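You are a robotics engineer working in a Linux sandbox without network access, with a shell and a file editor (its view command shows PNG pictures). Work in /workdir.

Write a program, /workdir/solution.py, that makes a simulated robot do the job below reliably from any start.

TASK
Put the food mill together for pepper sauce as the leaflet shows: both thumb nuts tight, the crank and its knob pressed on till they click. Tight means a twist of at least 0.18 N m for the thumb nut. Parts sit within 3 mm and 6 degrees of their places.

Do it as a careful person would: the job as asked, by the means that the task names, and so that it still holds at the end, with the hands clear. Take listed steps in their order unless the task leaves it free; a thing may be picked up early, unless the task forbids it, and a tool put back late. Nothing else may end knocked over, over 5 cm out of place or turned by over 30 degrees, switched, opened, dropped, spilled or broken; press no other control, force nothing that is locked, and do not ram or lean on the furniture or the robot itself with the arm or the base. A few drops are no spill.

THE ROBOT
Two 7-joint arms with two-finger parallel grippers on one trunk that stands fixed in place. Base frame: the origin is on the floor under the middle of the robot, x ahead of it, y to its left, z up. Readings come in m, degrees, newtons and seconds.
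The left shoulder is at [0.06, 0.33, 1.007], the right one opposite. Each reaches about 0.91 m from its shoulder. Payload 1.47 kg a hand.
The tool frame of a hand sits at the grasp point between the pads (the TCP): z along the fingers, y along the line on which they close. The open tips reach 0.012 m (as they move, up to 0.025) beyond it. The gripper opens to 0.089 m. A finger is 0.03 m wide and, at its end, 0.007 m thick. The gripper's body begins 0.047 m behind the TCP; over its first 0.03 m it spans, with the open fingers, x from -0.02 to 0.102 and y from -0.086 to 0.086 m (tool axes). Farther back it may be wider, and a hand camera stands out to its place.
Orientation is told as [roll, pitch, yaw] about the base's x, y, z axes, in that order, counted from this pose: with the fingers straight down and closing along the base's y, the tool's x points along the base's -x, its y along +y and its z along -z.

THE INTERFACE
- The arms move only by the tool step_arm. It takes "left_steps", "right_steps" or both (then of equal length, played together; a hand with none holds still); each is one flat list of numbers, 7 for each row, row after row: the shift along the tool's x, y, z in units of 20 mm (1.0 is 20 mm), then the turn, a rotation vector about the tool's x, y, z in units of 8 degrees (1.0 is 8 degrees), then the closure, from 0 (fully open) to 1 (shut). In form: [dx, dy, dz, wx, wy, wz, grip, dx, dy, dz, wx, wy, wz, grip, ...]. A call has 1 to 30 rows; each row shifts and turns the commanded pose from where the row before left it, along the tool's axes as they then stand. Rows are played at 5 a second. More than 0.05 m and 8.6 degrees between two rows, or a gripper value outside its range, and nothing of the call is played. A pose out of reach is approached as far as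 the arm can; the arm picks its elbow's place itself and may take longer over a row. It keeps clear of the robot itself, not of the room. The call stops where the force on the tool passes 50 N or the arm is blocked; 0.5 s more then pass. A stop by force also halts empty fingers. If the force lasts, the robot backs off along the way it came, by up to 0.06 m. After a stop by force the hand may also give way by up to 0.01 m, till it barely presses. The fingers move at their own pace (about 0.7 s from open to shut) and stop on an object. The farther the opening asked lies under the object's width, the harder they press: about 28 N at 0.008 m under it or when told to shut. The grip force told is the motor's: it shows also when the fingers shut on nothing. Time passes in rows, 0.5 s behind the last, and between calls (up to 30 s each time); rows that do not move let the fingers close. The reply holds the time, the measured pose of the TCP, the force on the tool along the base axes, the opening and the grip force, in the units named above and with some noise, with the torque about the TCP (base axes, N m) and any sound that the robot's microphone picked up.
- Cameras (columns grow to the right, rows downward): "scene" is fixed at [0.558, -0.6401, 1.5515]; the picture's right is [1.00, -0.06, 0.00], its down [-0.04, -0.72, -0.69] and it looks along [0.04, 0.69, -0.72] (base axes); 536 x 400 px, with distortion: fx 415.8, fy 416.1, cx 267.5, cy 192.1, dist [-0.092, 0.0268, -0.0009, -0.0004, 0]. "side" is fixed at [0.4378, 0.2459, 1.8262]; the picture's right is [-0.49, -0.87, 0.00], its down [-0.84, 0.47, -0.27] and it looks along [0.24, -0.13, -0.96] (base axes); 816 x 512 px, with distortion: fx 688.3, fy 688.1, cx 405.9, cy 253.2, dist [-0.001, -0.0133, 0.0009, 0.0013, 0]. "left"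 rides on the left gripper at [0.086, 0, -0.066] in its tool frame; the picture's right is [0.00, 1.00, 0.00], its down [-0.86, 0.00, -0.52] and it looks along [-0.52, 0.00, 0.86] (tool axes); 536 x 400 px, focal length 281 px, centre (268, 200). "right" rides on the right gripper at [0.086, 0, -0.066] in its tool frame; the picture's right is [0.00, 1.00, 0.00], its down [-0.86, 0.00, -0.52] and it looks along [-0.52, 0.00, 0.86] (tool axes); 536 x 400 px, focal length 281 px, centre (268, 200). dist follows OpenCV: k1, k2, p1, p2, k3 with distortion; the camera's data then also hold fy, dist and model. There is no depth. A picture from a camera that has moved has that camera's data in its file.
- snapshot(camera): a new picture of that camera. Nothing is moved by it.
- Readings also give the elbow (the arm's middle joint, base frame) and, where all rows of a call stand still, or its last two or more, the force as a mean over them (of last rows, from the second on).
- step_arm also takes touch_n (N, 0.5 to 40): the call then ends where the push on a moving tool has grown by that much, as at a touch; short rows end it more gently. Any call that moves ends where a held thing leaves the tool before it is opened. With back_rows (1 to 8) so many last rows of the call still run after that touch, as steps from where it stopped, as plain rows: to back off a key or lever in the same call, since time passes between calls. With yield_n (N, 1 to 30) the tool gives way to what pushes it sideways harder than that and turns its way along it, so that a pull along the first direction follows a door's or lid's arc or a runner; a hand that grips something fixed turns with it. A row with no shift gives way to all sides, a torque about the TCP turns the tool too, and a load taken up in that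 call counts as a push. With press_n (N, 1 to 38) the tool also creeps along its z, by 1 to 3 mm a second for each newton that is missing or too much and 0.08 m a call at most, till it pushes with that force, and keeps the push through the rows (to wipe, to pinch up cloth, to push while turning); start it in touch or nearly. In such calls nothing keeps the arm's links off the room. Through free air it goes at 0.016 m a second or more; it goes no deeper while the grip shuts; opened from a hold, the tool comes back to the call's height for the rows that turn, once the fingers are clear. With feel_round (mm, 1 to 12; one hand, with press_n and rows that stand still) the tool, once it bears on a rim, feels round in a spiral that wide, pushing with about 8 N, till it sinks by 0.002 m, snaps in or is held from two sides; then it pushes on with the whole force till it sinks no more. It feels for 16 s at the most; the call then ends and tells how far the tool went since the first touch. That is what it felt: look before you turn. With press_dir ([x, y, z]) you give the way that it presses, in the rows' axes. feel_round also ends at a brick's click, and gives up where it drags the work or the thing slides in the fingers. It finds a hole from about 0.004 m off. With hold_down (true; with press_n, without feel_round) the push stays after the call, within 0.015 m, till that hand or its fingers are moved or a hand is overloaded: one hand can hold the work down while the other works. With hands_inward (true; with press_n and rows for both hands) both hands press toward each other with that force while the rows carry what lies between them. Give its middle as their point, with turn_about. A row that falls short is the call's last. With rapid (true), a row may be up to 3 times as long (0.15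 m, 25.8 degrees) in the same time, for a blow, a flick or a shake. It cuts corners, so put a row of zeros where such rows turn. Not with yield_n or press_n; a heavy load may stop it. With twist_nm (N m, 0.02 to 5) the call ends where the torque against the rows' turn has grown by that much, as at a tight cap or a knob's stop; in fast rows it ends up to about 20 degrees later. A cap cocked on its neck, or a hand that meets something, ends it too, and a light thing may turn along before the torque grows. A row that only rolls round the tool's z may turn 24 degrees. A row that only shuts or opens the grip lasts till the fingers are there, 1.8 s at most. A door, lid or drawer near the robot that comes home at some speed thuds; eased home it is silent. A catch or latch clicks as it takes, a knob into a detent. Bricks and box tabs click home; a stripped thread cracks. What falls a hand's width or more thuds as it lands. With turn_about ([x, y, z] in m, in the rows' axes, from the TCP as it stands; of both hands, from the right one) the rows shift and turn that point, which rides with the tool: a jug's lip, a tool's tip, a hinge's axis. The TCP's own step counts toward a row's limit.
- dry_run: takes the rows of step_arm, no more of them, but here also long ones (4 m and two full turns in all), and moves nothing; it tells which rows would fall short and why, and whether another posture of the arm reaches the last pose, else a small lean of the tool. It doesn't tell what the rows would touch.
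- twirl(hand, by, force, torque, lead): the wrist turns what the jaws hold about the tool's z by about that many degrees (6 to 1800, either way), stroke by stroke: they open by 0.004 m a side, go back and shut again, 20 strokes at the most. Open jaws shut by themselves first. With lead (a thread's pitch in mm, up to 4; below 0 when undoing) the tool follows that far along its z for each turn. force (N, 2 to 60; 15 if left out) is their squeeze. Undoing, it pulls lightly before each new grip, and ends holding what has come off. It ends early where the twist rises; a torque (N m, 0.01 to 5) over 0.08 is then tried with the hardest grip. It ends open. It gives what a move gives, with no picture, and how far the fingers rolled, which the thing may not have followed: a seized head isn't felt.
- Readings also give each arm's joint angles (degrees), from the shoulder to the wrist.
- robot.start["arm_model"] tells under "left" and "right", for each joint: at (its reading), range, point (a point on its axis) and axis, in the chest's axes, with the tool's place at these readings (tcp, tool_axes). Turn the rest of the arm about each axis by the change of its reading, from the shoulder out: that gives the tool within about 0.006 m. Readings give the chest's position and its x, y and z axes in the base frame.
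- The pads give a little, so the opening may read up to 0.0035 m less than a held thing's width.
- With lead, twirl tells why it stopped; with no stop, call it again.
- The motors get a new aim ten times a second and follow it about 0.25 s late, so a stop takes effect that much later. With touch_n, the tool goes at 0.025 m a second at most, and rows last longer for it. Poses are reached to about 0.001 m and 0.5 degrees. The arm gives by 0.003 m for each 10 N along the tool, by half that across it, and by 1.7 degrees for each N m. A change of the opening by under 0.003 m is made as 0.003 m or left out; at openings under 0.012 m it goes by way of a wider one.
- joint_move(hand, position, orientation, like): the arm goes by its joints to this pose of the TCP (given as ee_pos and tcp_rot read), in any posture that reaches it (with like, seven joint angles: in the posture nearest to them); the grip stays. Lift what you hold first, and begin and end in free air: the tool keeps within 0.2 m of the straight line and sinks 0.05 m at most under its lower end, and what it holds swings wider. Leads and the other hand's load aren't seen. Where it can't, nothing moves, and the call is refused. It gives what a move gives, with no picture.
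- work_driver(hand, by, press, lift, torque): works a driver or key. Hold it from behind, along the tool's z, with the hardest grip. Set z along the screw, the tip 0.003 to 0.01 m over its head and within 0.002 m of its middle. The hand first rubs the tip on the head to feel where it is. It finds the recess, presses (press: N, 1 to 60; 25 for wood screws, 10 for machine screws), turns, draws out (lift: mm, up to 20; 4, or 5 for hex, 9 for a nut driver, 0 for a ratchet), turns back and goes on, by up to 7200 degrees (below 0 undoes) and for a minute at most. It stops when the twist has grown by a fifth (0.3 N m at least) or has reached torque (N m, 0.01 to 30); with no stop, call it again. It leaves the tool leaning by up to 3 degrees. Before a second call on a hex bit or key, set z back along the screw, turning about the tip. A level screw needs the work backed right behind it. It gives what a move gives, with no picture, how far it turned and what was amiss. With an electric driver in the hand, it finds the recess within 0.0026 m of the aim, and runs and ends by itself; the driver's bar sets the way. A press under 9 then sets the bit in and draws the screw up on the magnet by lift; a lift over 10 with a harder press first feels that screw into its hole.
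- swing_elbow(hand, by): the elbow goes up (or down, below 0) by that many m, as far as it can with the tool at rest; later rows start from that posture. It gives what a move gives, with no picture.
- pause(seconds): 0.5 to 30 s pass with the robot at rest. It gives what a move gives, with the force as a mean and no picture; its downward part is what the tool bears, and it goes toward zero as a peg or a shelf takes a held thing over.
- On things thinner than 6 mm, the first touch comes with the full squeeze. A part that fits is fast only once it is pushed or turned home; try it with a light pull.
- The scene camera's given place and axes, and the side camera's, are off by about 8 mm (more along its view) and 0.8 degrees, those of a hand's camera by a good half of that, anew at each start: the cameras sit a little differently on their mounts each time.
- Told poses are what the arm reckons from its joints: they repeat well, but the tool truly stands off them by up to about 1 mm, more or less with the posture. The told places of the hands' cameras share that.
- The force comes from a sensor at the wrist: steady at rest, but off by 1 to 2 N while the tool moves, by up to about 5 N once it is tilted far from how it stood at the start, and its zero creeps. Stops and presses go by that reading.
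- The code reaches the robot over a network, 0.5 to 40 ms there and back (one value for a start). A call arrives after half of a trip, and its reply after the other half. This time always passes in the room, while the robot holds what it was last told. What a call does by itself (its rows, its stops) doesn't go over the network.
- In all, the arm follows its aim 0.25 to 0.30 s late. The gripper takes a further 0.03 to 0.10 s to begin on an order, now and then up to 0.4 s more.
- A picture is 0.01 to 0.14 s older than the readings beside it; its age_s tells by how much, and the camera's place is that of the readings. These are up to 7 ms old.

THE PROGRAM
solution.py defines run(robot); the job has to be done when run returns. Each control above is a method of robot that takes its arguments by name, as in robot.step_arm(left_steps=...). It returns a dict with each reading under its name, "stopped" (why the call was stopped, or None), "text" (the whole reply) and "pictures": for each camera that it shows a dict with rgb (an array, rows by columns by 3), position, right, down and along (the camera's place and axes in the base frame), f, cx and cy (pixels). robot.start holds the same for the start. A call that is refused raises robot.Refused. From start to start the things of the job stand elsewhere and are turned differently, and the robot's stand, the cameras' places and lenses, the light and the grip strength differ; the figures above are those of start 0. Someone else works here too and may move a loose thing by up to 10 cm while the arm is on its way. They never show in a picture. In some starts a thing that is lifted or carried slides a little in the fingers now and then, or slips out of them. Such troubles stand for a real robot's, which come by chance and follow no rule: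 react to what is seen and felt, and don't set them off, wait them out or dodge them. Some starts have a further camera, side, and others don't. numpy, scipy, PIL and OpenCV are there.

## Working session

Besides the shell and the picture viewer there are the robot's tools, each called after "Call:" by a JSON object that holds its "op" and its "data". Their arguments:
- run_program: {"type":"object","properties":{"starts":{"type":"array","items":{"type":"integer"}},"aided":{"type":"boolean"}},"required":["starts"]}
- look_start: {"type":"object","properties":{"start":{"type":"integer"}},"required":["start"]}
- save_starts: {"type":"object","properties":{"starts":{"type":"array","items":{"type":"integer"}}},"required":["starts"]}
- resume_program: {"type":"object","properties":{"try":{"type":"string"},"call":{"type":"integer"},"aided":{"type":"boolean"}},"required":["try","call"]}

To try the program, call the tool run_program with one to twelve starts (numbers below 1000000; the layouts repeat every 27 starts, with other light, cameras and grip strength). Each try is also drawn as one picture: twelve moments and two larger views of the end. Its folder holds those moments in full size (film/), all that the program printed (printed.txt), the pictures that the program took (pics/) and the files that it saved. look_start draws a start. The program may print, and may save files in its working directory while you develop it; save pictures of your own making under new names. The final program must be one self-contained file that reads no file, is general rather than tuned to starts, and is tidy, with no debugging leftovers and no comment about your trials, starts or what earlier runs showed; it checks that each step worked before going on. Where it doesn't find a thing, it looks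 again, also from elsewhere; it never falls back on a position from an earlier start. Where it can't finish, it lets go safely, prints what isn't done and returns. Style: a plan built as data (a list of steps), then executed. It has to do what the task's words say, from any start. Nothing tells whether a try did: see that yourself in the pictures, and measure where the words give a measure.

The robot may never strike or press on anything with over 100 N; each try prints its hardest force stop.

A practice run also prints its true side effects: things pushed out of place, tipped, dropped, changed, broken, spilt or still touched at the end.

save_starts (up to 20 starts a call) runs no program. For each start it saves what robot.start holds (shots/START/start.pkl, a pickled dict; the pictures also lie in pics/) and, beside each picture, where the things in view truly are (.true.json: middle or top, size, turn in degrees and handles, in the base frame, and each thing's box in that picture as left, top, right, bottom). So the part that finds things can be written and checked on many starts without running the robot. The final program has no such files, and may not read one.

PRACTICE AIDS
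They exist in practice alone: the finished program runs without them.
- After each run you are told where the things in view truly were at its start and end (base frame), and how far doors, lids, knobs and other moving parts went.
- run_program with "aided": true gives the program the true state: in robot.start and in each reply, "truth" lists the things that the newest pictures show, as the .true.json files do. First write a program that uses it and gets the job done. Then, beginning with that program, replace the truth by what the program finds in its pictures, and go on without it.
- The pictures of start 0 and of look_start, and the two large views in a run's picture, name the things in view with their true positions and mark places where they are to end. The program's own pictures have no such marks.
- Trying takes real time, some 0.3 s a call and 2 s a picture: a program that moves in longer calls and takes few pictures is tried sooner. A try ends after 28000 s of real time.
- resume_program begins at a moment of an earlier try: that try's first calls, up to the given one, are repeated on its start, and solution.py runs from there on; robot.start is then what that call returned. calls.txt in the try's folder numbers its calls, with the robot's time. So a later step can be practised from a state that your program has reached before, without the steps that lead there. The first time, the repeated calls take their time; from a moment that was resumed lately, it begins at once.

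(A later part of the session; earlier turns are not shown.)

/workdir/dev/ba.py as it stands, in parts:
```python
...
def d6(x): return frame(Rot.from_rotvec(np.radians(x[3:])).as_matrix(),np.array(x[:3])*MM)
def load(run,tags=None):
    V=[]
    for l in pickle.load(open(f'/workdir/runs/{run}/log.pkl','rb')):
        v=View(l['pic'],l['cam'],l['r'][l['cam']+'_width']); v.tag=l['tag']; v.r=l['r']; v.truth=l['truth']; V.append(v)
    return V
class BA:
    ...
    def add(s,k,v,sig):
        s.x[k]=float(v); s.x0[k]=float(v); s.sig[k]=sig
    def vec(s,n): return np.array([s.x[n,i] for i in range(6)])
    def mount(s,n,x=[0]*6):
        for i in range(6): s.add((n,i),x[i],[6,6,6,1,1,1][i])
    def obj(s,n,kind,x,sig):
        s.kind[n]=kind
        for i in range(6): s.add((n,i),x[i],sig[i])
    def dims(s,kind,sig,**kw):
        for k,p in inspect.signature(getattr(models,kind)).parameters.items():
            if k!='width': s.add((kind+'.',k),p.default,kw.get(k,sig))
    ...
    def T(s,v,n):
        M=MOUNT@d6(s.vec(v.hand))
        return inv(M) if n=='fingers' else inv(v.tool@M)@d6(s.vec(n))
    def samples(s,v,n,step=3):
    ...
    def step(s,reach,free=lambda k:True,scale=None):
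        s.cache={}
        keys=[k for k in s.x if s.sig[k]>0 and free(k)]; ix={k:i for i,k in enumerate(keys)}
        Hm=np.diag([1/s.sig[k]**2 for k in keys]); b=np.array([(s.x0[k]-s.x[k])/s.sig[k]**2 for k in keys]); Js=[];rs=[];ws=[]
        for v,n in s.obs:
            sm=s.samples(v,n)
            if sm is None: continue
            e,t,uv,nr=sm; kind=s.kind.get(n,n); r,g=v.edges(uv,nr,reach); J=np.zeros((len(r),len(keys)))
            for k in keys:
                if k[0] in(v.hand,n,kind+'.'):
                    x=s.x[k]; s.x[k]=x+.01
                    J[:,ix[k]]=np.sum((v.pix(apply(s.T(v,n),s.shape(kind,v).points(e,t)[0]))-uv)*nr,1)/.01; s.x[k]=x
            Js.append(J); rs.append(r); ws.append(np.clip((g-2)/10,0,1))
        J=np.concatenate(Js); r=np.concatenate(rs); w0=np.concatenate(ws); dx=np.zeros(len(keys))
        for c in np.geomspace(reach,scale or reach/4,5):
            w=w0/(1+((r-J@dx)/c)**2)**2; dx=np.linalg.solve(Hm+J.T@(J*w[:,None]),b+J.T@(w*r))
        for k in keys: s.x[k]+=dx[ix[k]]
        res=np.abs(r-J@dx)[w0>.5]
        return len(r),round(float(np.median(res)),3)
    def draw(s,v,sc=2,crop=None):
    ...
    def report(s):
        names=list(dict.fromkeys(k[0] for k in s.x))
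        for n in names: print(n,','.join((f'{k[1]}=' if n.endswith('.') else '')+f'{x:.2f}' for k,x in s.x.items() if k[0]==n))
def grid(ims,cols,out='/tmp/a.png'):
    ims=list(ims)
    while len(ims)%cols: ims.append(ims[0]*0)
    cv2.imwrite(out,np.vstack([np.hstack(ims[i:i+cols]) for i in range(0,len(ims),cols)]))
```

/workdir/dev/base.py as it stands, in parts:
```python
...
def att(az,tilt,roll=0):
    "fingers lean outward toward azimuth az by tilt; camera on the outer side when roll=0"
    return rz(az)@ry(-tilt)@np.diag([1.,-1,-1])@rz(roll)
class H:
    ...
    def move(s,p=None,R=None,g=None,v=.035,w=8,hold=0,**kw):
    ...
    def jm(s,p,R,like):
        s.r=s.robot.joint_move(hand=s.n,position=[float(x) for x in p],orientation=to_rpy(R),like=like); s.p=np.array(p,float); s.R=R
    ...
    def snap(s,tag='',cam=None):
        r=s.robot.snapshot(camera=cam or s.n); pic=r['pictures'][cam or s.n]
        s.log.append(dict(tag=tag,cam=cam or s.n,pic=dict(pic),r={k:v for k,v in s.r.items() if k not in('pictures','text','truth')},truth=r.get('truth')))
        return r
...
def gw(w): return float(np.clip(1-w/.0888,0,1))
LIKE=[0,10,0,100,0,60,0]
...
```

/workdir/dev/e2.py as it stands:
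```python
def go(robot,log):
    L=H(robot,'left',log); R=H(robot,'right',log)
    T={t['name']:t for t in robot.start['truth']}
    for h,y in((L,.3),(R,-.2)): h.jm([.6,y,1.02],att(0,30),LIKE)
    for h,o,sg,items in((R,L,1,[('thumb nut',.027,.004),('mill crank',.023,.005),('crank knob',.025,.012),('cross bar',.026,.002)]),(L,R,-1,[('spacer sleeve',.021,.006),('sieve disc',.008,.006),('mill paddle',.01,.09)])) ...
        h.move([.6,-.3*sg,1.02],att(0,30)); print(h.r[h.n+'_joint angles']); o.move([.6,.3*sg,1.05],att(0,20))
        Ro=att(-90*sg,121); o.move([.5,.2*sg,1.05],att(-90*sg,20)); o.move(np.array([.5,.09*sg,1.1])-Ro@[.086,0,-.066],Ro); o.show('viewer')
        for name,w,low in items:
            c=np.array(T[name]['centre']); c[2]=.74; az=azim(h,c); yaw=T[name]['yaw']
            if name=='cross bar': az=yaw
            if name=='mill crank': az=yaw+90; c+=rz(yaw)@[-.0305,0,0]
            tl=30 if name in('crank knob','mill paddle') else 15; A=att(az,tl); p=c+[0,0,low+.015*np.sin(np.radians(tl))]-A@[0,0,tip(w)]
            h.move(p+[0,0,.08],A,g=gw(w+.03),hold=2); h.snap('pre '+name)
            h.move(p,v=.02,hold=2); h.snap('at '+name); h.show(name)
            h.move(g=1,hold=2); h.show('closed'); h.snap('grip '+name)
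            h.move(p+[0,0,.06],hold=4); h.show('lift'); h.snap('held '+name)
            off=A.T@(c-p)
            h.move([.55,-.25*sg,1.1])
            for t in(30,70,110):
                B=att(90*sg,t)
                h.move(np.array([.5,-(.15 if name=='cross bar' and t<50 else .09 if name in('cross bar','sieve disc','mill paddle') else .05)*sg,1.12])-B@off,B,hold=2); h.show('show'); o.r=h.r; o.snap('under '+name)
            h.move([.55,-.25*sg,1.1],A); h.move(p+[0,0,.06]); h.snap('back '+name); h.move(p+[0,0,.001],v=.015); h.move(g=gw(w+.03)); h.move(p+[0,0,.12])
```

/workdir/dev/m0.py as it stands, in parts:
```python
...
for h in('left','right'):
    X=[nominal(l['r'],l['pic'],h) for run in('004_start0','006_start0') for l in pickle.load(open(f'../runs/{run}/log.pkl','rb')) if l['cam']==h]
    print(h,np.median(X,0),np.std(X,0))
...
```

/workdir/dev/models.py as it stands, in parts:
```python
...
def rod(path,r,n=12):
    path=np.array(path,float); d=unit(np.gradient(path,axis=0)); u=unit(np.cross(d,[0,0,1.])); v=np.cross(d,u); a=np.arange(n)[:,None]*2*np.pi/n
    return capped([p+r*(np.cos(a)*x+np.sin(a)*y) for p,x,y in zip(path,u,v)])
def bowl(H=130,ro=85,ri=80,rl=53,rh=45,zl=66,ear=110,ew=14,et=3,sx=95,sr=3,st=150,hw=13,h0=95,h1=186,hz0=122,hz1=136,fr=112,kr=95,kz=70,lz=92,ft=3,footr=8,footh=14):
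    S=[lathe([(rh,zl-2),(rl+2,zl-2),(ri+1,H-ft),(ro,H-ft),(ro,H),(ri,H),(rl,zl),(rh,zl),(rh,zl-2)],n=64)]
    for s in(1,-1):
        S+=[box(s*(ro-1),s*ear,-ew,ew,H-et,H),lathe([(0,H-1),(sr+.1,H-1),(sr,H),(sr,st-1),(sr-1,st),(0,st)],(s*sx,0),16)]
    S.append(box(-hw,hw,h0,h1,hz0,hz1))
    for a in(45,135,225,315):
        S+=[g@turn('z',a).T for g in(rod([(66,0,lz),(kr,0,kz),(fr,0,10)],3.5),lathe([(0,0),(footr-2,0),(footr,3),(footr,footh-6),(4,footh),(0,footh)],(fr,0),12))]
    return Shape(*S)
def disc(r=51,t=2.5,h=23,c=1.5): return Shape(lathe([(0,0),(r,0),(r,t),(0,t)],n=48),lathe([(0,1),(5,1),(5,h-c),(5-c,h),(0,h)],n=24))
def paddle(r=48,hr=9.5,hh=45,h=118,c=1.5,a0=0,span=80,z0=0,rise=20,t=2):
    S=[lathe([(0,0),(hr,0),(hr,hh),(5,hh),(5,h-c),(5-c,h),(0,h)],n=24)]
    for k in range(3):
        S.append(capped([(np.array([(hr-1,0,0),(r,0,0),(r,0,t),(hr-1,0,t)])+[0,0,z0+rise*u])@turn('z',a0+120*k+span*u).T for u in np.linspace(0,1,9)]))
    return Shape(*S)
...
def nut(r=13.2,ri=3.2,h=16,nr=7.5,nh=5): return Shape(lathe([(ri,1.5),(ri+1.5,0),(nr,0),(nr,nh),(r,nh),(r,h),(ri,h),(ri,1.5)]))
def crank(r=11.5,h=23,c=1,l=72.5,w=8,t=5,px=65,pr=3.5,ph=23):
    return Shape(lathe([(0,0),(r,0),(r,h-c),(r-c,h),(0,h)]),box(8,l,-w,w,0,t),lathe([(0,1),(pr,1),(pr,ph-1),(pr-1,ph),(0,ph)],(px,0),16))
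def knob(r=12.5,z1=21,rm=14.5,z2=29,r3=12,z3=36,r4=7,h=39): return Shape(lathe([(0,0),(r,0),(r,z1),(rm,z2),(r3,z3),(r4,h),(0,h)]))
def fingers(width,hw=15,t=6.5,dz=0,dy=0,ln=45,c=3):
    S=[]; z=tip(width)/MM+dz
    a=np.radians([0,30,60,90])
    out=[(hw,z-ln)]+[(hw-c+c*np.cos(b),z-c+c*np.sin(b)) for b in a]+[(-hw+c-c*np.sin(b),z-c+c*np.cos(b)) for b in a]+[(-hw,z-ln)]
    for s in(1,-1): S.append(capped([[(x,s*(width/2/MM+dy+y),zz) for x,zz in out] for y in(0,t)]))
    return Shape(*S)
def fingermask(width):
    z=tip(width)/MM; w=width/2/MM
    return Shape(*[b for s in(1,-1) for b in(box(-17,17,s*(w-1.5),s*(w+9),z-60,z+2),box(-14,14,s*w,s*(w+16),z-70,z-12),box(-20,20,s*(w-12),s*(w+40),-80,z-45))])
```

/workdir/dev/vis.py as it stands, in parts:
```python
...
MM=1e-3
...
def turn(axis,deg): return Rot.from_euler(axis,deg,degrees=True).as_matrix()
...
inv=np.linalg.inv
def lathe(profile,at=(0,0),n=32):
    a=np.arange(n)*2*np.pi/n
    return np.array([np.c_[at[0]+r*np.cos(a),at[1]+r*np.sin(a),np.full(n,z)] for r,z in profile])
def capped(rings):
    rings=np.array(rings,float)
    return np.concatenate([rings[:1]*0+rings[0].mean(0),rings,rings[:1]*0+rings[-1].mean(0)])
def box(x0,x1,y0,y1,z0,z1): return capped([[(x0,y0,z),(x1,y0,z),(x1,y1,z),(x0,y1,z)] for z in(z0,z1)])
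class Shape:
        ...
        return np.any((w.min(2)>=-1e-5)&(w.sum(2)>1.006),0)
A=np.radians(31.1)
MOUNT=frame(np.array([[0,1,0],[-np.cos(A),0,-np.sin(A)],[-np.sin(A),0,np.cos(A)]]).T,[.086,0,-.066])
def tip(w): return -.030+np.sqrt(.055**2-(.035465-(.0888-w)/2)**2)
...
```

View /tmp/a.png

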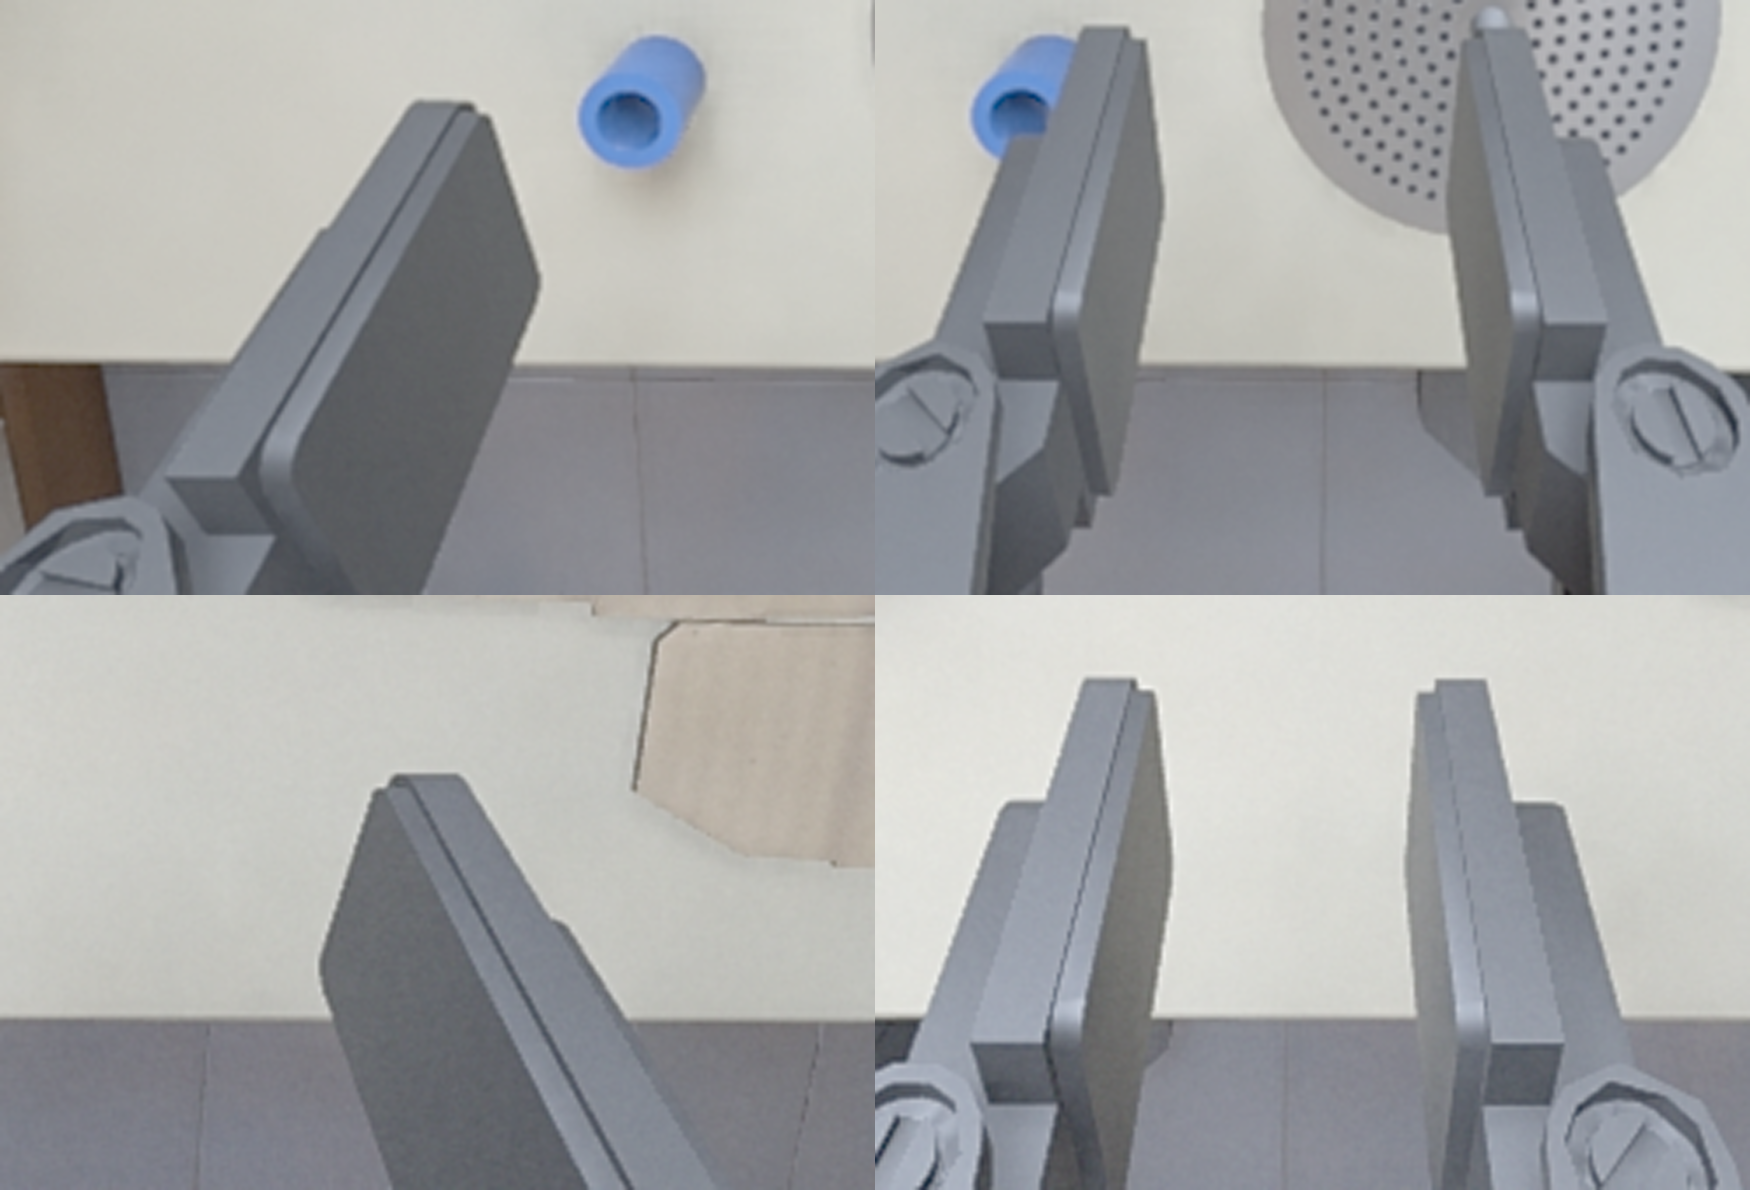

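```bash
cd /workdir/dev; python3 - <<'E'
s=open('models.py').read()
a=s.index('def fingers('); b=s.index('def fingermask')
s=s[:a]+'''def plate(hw,y0,y1,z0,z1,c):
    a=np.radians([0,30,60,90]); side=[(hw,z0)]+[(hw-c+c*np.cos(b),z1-c+c*np.sin(b)) for b in a]
    out=side+[(-x,z) for x,z in side[::-1]]
    return capped([[(x,y,z) for x,z in out] for y in(y0,y1)])
def fingers(width,hw=15,y0=0,y1=2,y2=7,y3=13,dz=-.5,ln=38,c=2,hw2=16,dz2=.5,ln2=39,c2=3,hw3=7,dz3=-9,c3=3):
    z=tip(width)/MM; w=width/2/MM
    return Shape(*[b for s in(1,-1) for b in(plate(hw,s*(w+y0),s*(w+y1),z-ln,z+dz,c),plate(hw2,s*(w+y1),s*(w+y2),z-ln2,z+dz2,c2),plate(hw3,s*(w+y2-1),s*(w+y3),z-38,z+dz3,c3))])
'''+s[b:]
open('models.py','w').write(s)
s=open('vis.py').read()
s=s.replace('A=np.radians(31.1)','A=np.radians(31.14)').replace('[.086,0,-.066]','[.0865,0,-.0663]')
open('vis.py','w').write(s)
E
cat > m1.py <<'E'
from ba import *
V4=load('004_start0'); V5=load('005_start0'); V6=load('006_start0')
B=BA(); B.mount('left',[1.67,-2.16,1.83,-0.43,0.11,-0.10]); B.mount('right',[3.17,-3.62,12.20,0.77,0.17,0.02])
s=[2,2,.2,0,0,2]; r=[2,2,.2,0,0,0]
for n,k,x,y,yaw,sg in(('B','bowl',682.5,99.8,-92,s),('D','disc',586,292,0,r),('P','paddle',760,335,-60,r),('S','sleeve',573,391,0,r),('X','bar',630,-50,-2,s),('N1','nut',554,-109,0,r),('N2','nut',630,-272,0,r),('C','crank',648-30.5*.4226,-139+30.5*.906,-65,s),('K','knob',767,-129,0,r)):
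    B.obj(n,k,[x,y,740,0,0,yaw],sg); B.dims(k,2)
B.dims('fingers',1)
cal=[v for v in V4 if v.tag in('cal','over')]
for v in cal: B.obs+=[(v,n) for n in(('D','S','P') if v.hand=='left' else('X','N1','N2','K','C'))]
for v in V5: B.obs+=[(v,'B' if v.tag=='bowl' else 'P')]
B.obs+=[(V4[0],'B')]
nm={'thumb nut':'N2','mill crank':'C','crank knob':'K','spacer sleeve':'S','sieve disc':'D','mill paddle':'P','cross bar':'X'}
for v in V6:
    a,b=v.tag.split(' ',1)
    if a in('pre','at'): B.obs.append((v,nm[b]))
F=[v for v in V4 if v.tag=='fing' and v.width>.02]
B.obs+=[(v,'fingers') for v in F]
for reach in(6,5,4,4): print(B.step(reach,lambda k:k[0] in('B','bowl.','paddle.','fingers.','crank.','C')))
for reach in(3,3,2,2,2,1.5,1.5): print(B.step(reach))
B.report()
at=[v for v in V6 if v.tag.startswith('at ') and 'bar' not in v.tag]
grid([B.draw(v,1.2) for v in(V5[0],V5[3],V5[8])]+[B.draw(v,2.4,(134,190,402,390))[:480,:643] for v in at],3)
pickle.dump(B.x,open('/tmp/x1.pkl','wb'))
E
time python3 m1.py
```

```text
(28859, 0.905)
(29120, 0.789)
(29769, 0.704)
(29716, 0.692)
(29702, 0.328)
(29521, 0.297)
(29516, 0.278)
(29532, 0.275)
(29492, 0.273)
(29278, 0.257)
(29271, 0.256)
left 2.05,-0.74,1.92,-0.14,0.03,-0.20
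right 3.66,-3.84,12.72,0.72,0.09,-0.14
B 684.26,99.30,739.84,0.00,0.00,-91.71
bowl. H=131.07,ro=87.06,ri=82.34,rl=52.33,rh=43.91,zl=60.07,ear=110.23,ew=13.03,et=1.89,sx=96.58,sr=2.45,st=150.27,hw=12.15,h0=93.54,h1=184.00,hz0=116.44,hz1=126.51,fr=104.83,kr=87.76,kz=70.87,lz=96.73,ft=-0.43,footr=4.95,footh=13.70
D 587.05,291.90,740.06,0.00,0.00,0.00
disc. r=50.80,t=2.73,h=25.46,c=1.23
P 761.16,334.64,740.06,0.00,0.00,-60.00
paddle. r=48.04,hr=11.04,hh=46.37,h=119.31,c=1.16,a0=0.20,span=84.45,z0=2.37,rise=16.95,t=0.20
S 573.84,390.47,740.08,0.00,0.00,0.00
sleeve. r=10.41,ri=6.46,h=22.32,c=1.50
X 630.25,-49.96,740.24,0.00,0.00,-1.83
bar. l=109.72,w=12.88,t=9.31,br=12.01,bi=5.69,h=16.57,sx=96.16,hr=3.47
N1 554.46,-107.99,740.09,0.00,0.00,0.00
nut. r=13.18,ri=2.98,h=14.97,nr=7.50,nh=3.98
N2 630.15,-271.78,739.89,0.00,0.00,0.00
C 635.58,-111.00,740.21,0.00,0.00,-64.63
crank. r=10.02,h=21.90,c=-0.05,l=72.58,w=6.12,t=3.80,px=64.16,pr=3.88,ph=22.11
K 767.97,-128.77,739.92,0.00,0.00,0.00
knob. r=12.56,z1=20.32,rm=14.13,z2=26.14,r3=12.04,z3=35.40,r4=7.00,h=39.00
fingers. hw=14.64,y0=0.15,y1=2.27,y2=7.20,y3=14.09,dz=-0.48,ln=37.69,c=2.43,hw2=15.82,dz2=1.00,ln2=38.90,c2=3.70,hw3=7.86,dz3=-8.55,c3=3.26
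real	0m23.718s
user	0m24.777s
sys	0m0.899s
```

View /tmp/a.png

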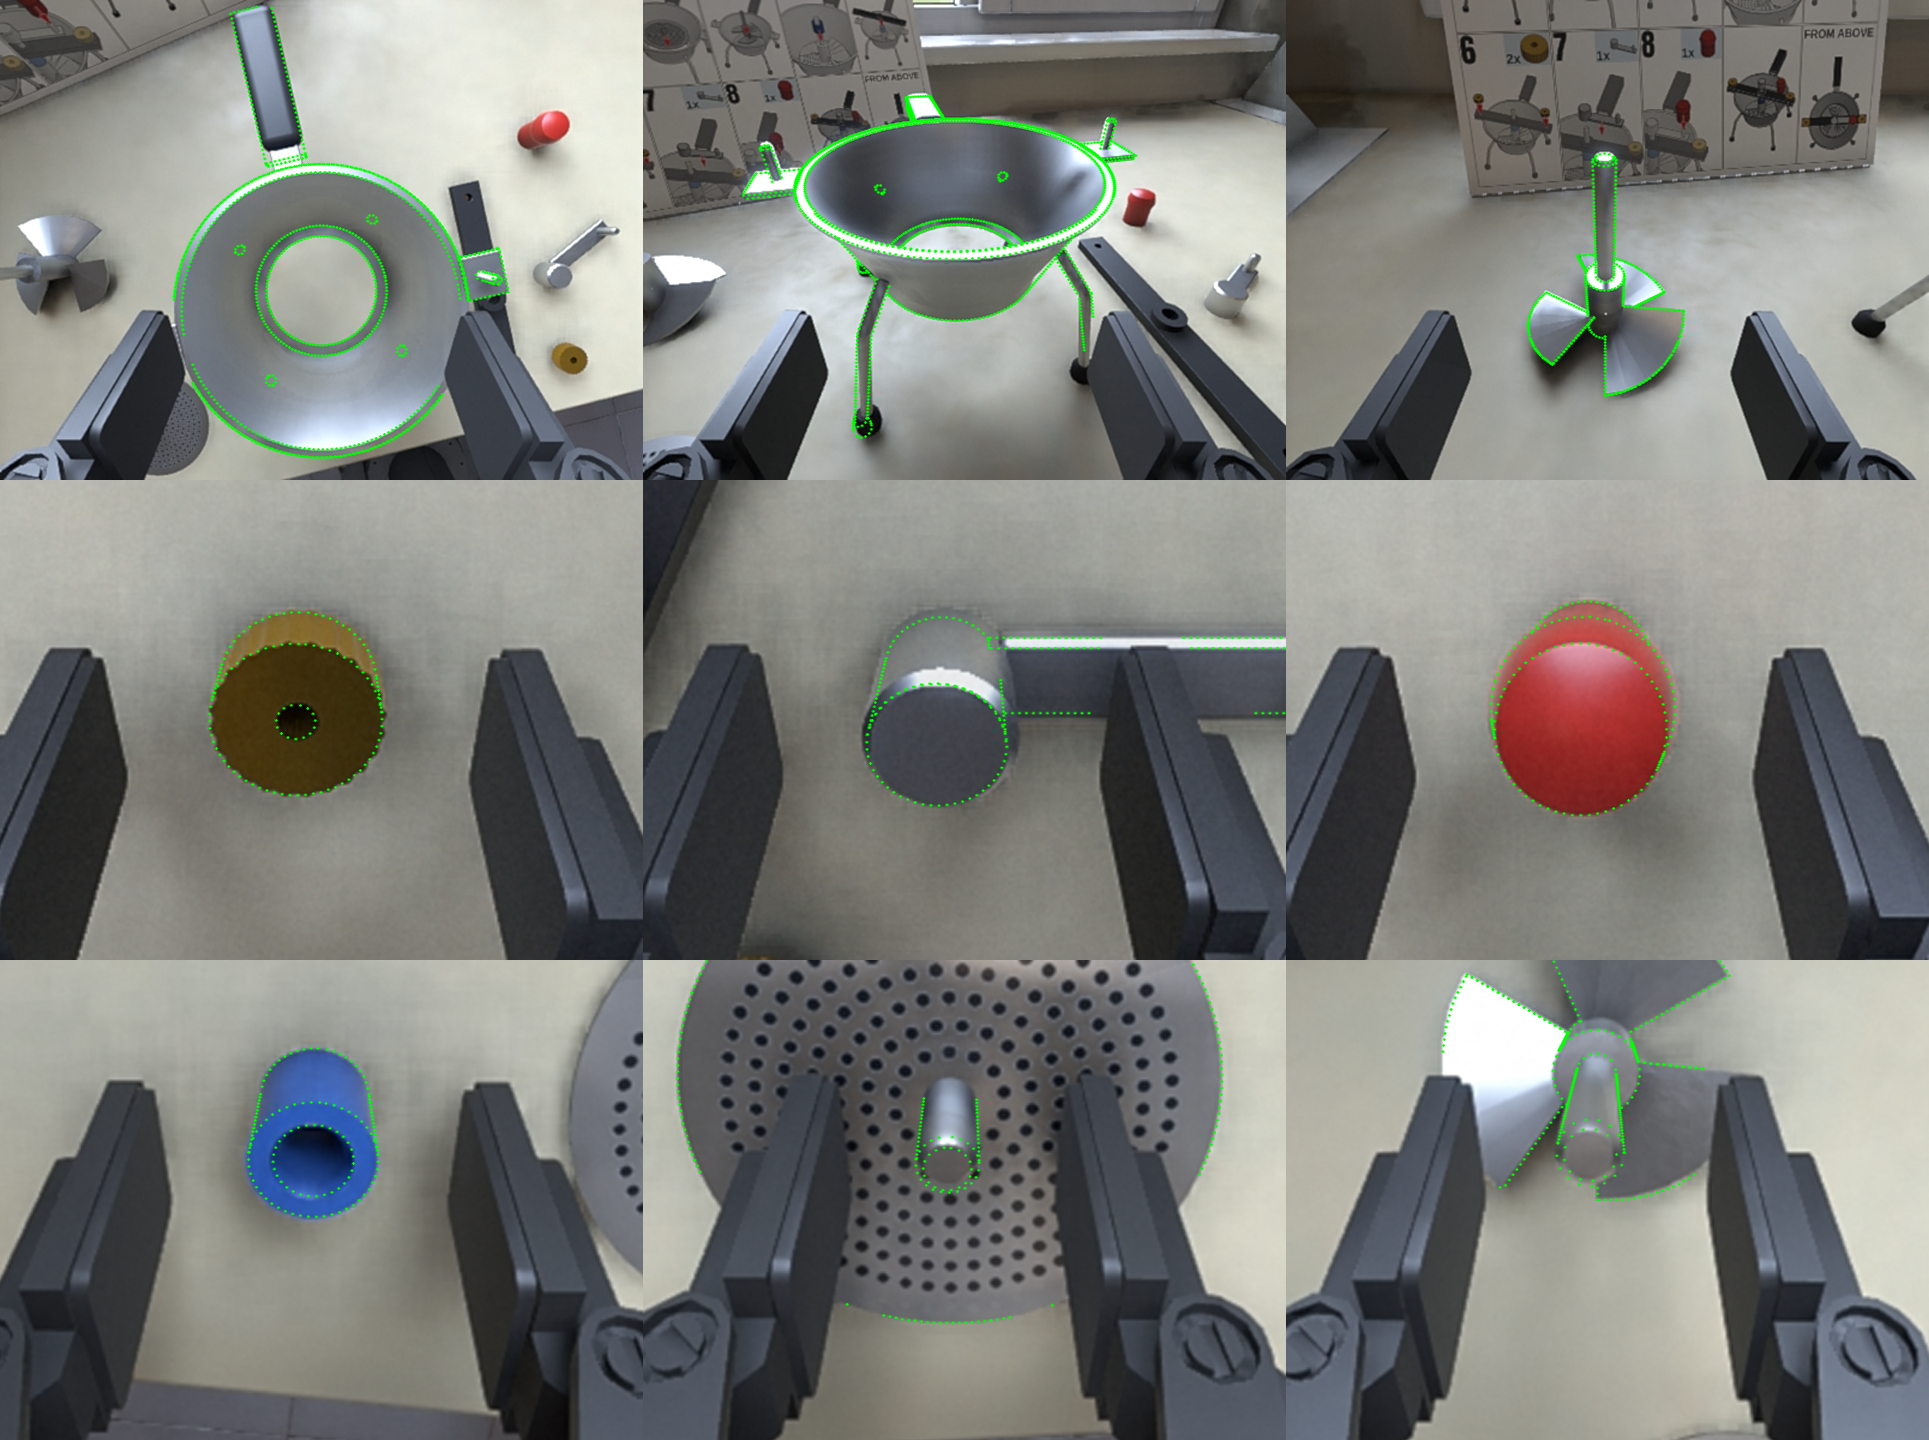

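```bash
cd /workdir/dev; python3 - <<'E'
from ba import *
V=load('005_start0'); V6=load('006_start0'); V4=load('004_start0')
c=lambda v,x,y:cv2.resize(v.rgb[y:y+100,x:x+125,::-1],None,fx=4,fy=4,interpolation=cv2.INTER_CUBIC)
grid([c(V[5],235,250),c(V[3],310,90),c(V[3],130,180),c(V[3],130,280),c(V[5],50,150),c(V6[20],205,70)],3)
E
```

```text
(no output)
```

View /tmp/a.png

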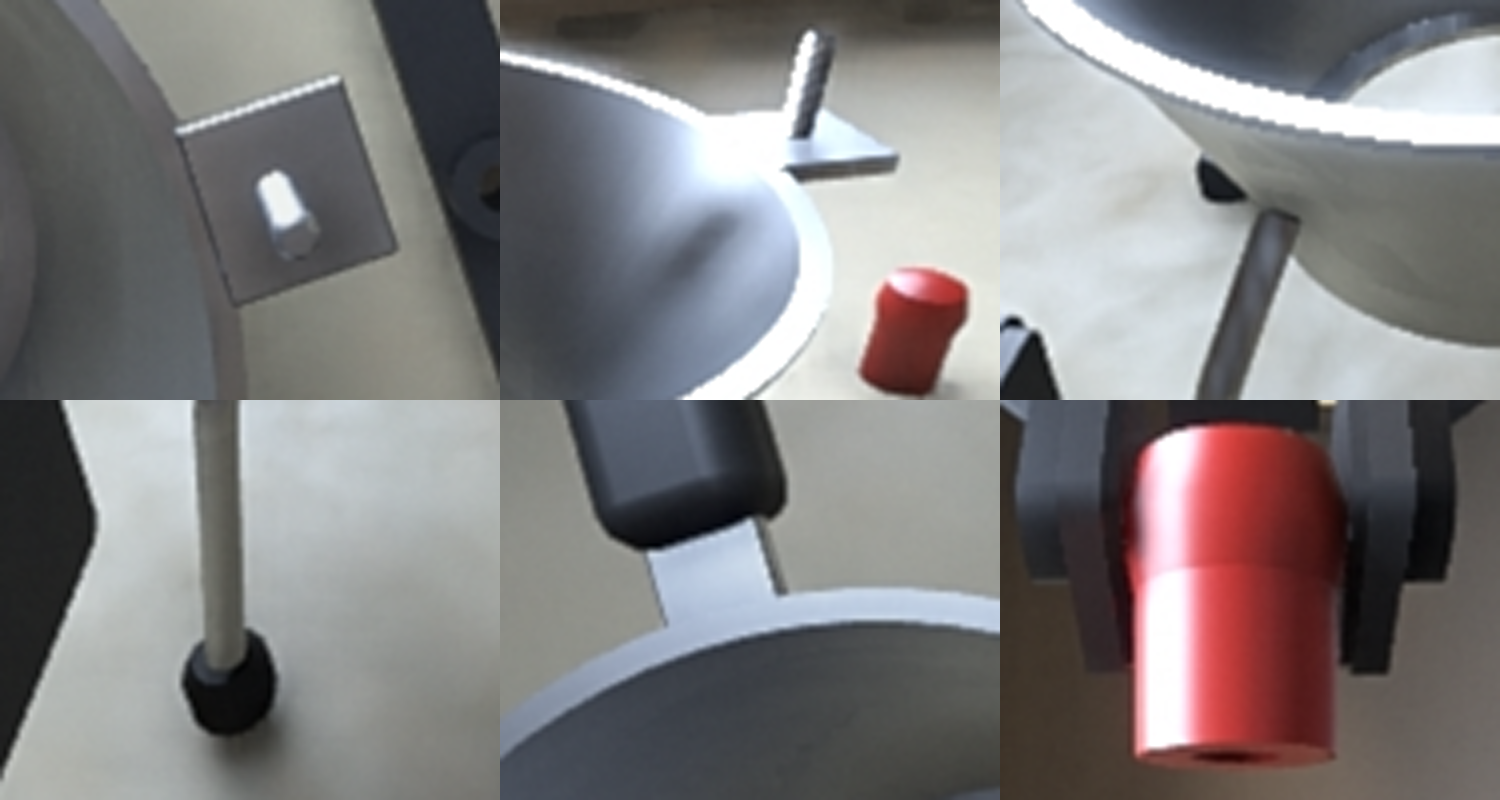

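```bash
cd /workdir/dev; python3 - <<'E'
s=open('models.py').read()
a=s.index('def bowl('); b=s.index('def disc')
s=s[:a]+'''def bowl(H=130.5,ro=87,ri=82,rl=52.5,rh=44,zl=60,e0=84,ear=110,ew=13,ez0=129,ez=132,sx=96,sr=2.7,st=150,hw=12.5,h0=101,h1=184,hz0=113,hz1=129,hc=4,fr=105,kr=88,kz=70,lz=90,ft=2,footr=7.5,footh=14,lr=3.2):
    S=[lathe([(rh,zl-2),(rl+2,zl-2),(ri+1,H-ft),(ro,H-ft),(ro,H),(ri,H),(rl,zl),(rh,zl),(rh,zl-2)],n=64)]
    for s in(1,-1):
        S+=[box(s*e0,s*ear,-ew,ew,ez0,ez),lathe([(0,H),(sr,H),(sr,st-1),(sr-1,st),(0,st)],(s*sx,0),16)]
    o=[(hw-hc,hz0),(hw,hz0+hc),(hw,hz1-hc),(hw-hc,hz1)]; o+=[(-x,z) for x,z in o[::-1]]
    S.append(capped([[(x,y,z) for x,z in o] for y in(h0,h1)]))
    for a in(45,135,225,315):
        S+=[g@turn('z',a).T for g in(rod([(70,0,lz),(kr,0,kz),(fr,0,8)],lr),lathe([(0,0),(footr-2,0),(footr,3),(footr,footh-6),(5,footh),(0,footh)],(fr,0),12))]
    return Shape(*S)
'''+s[b:]
s=s.replace('def knob(r=12.5,z1=21,rm=14.5,z2=29,r3=12,z3=36,r4=7,h=39)','def knob(r=12.5,z1=20,rm=14.5,z2=27,r3=12,z3=36,r4=3,h=38.7)')
s=s.replace('hr=9.5,hh=45,h=118,c=1.5,a0=0,span=80,z0=0,rise=20,t=2','hr=10,hh=46,h=118,c=1.5,a0=0,span=85,z0=0,rise=17,t=2')
s=s.replace('c=1,l=72.5,w=8,t=5,px=65,pr=3.5,ph=23','c=1.5,l=72.5,w=7,t=5,px=64,pr=4,ph=22')
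open('models.py','w').write(s)
s=open('ba.py').read()
s=s.replace("return inv(M) if n=='fingers' else inv(v.tool@M)@d6(s.vec(n))","return inv(M) if n=='fingers' else inv(v.tool@d6(s.vec(id(v)) if (id(v),0) in s.x else [0]*6)@d6(s.vec('b'+v.hand) if ('b'+v.hand,0) in s.x else [0]*6)@M)@d6(s.vec(n))")
s=s.replace("if k[0] in(v.hand,n,kind+'.'):","if k[0] in(v.hand,n,kind+'.',id(v),'b'+v.hand):")
s=s.replace("for k in s.x))\n","for k in s.x if isinstance(k[0],str)))\n")
open('ba.py','w').write(s)
s=open('m1.py').read()
s=s.replace("for reach in(6,5,4,4)","""for v in set(v for v,n in B.obs if n!='fingers'):
    for i in range(3): B.add((id(v),i),0,.1)
for h in('left','right'):
    for i in range(6): B.add(('b'+h,i),0,[.3,.3,.3,.1,.1,.1][i])
for k,ps in dict(bowl='ear st',disc='h c',paddle='h c t z0',sleeve='h c',bar='h',nut='h',crank='r h c',knob='h r4 rm').items():
    for p in ps.split(): B.sig[k+'.',p]=0
for reach in(4,3)""")
s=s.replace("B.report()","B.report(); print(np.std([[B.x[id(v),i] for i in range(3)] for v,n in B.obs if n!='fingers'],0))")
s=s.replace("for i in range(3): B.add((id(v),i),0,.1)","for i in range(6): B.add((id(v),i),0,.1 if i<3 else 0)")
open('m1.py','w').write(s)
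E
time python3 m1.py
```

```text
(28679, 0.732)
(28771, 0.652)
(28866, 0.263)
(29026, 0.227)
(29095, 0.216)
(29078, 0.214)
(29071, 0.213)
(29105, 0.211)
(28958, 0.21)
left 2.10,-0.57,1.96,-0.14,-0.00,-0.19
right 3.55,-3.62,12.71,0.76,0.12,-0.23
B 684.27,99.30,740.06,0.00,0.00,-91.69
bowl. H=130.83,ro=87.16,ri=82.37,rl=52.29,rh=43.92,zl=60.15,e0=84.73,ear=110.00,ew=12.95,ez0=128.54,ez=131.83,sx=96.49,sr=2.48,st=150.00,hw=12.22,h0=99.36,h1=183.58,hz0=115.82,hz1=126.82,hc=0.56,fr=100.16,kr=88.21,kz=70.35,lz=92.75,ft=0.16,footr=7.73,footh=14.78,lr=3.39
D 586.99,291.85,740.16,0.00,0.00,0.00
disc. r=50.83,t=2.53,h=23.00,c=1.50
P 761.09,334.64,740.23,0.00,0.00,-60.00
paddle. r=47.90,hr=10.98,hh=46.11,h=118.00,c=1.50,a0=0.05,span=84.31,z0=0.00,rise=17.62,t=2.00
S 573.77,390.50,740.17,0.00,0.00,0.00
sleeve. r=10.47,ri=6.55,h=22.00,c=1.50
X 630.07,-49.79,740.10,0.00,0.00,-1.81
bar. l=109.77,w=12.88,t=9.52,br=12.04,bi=5.71,h=17.00,sx=96.22,hr=3.53
N1 554.64,-108.21,739.98,0.00,0.00,0.00
nut. r=13.14,ri=2.99,h=16.00,nr=7.50,nh=4.85
N2 630.15,-271.57,739.71,0.00,0.00,0.00
C 635.62,-111.16,739.67,0.00,0.00,-64.67
crank. r=11.50,h=23.00,c=1.50,l=72.19,w=6.14,t=4.80,px=63.81,pr=3.96,ph=22.81
K 767.73,-128.65,739.92,0.00,0.00,0.00
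knob. r=12.38,z1=21.66,rm=14.50,z2=27.12,r3=12.03,z3=35.83,r4=3.00,h=38.70
fingers. hw=14.57,y0=0.10,y1=2.24,y2=7.17,y3=14.10,dz=-0.63,ln=37.82,c=2.45,hw2=15.71,dz2=0.89,ln2=38.99,c2=3.70,hw3=7.68,dz3=-8.55,c3=3.34
bleft 0.39,0.01,0.04,-0.02,-0.08,-0.05
bright 0.08,-0.30,-0.36,-0.09,-0.01,0.06
[0.07762763 0.10062413 0.05548313]
real	0m23.426s
user	0m25.145s
sys	0m1.476s
```

```bash
cd /workdir
cat > dev/e3.py <<'E'
def go(robot,log):
    L=H(robot,'left',log); R=H(robot,'right',log)
    for h,y in((L,.33),(R,-.2)):
        try: h.jm([.58,y,1.03],att(0,25),LIKE)
        except robot.Refused as e: print('REFUSED',h.n,e); return
        h.snap('near'); print(h.r[h.n+'_joint angles'])
        h.move([.72,y-.02 if h is L else y+.04,1.0],att(0,30),hold=1); h.snap('far')
        h.move(g=gw(.03),hold=2); h.snap('far2')
    R.move([.55,-.35,1.03],att(0,20))
    L.move([.66,.11,1.02],att(-20,30),g=0,hold=1); L.snap('mid')
E
cat dev/base.py dev/e3.py > solution.py
```

```text
(no output)
```

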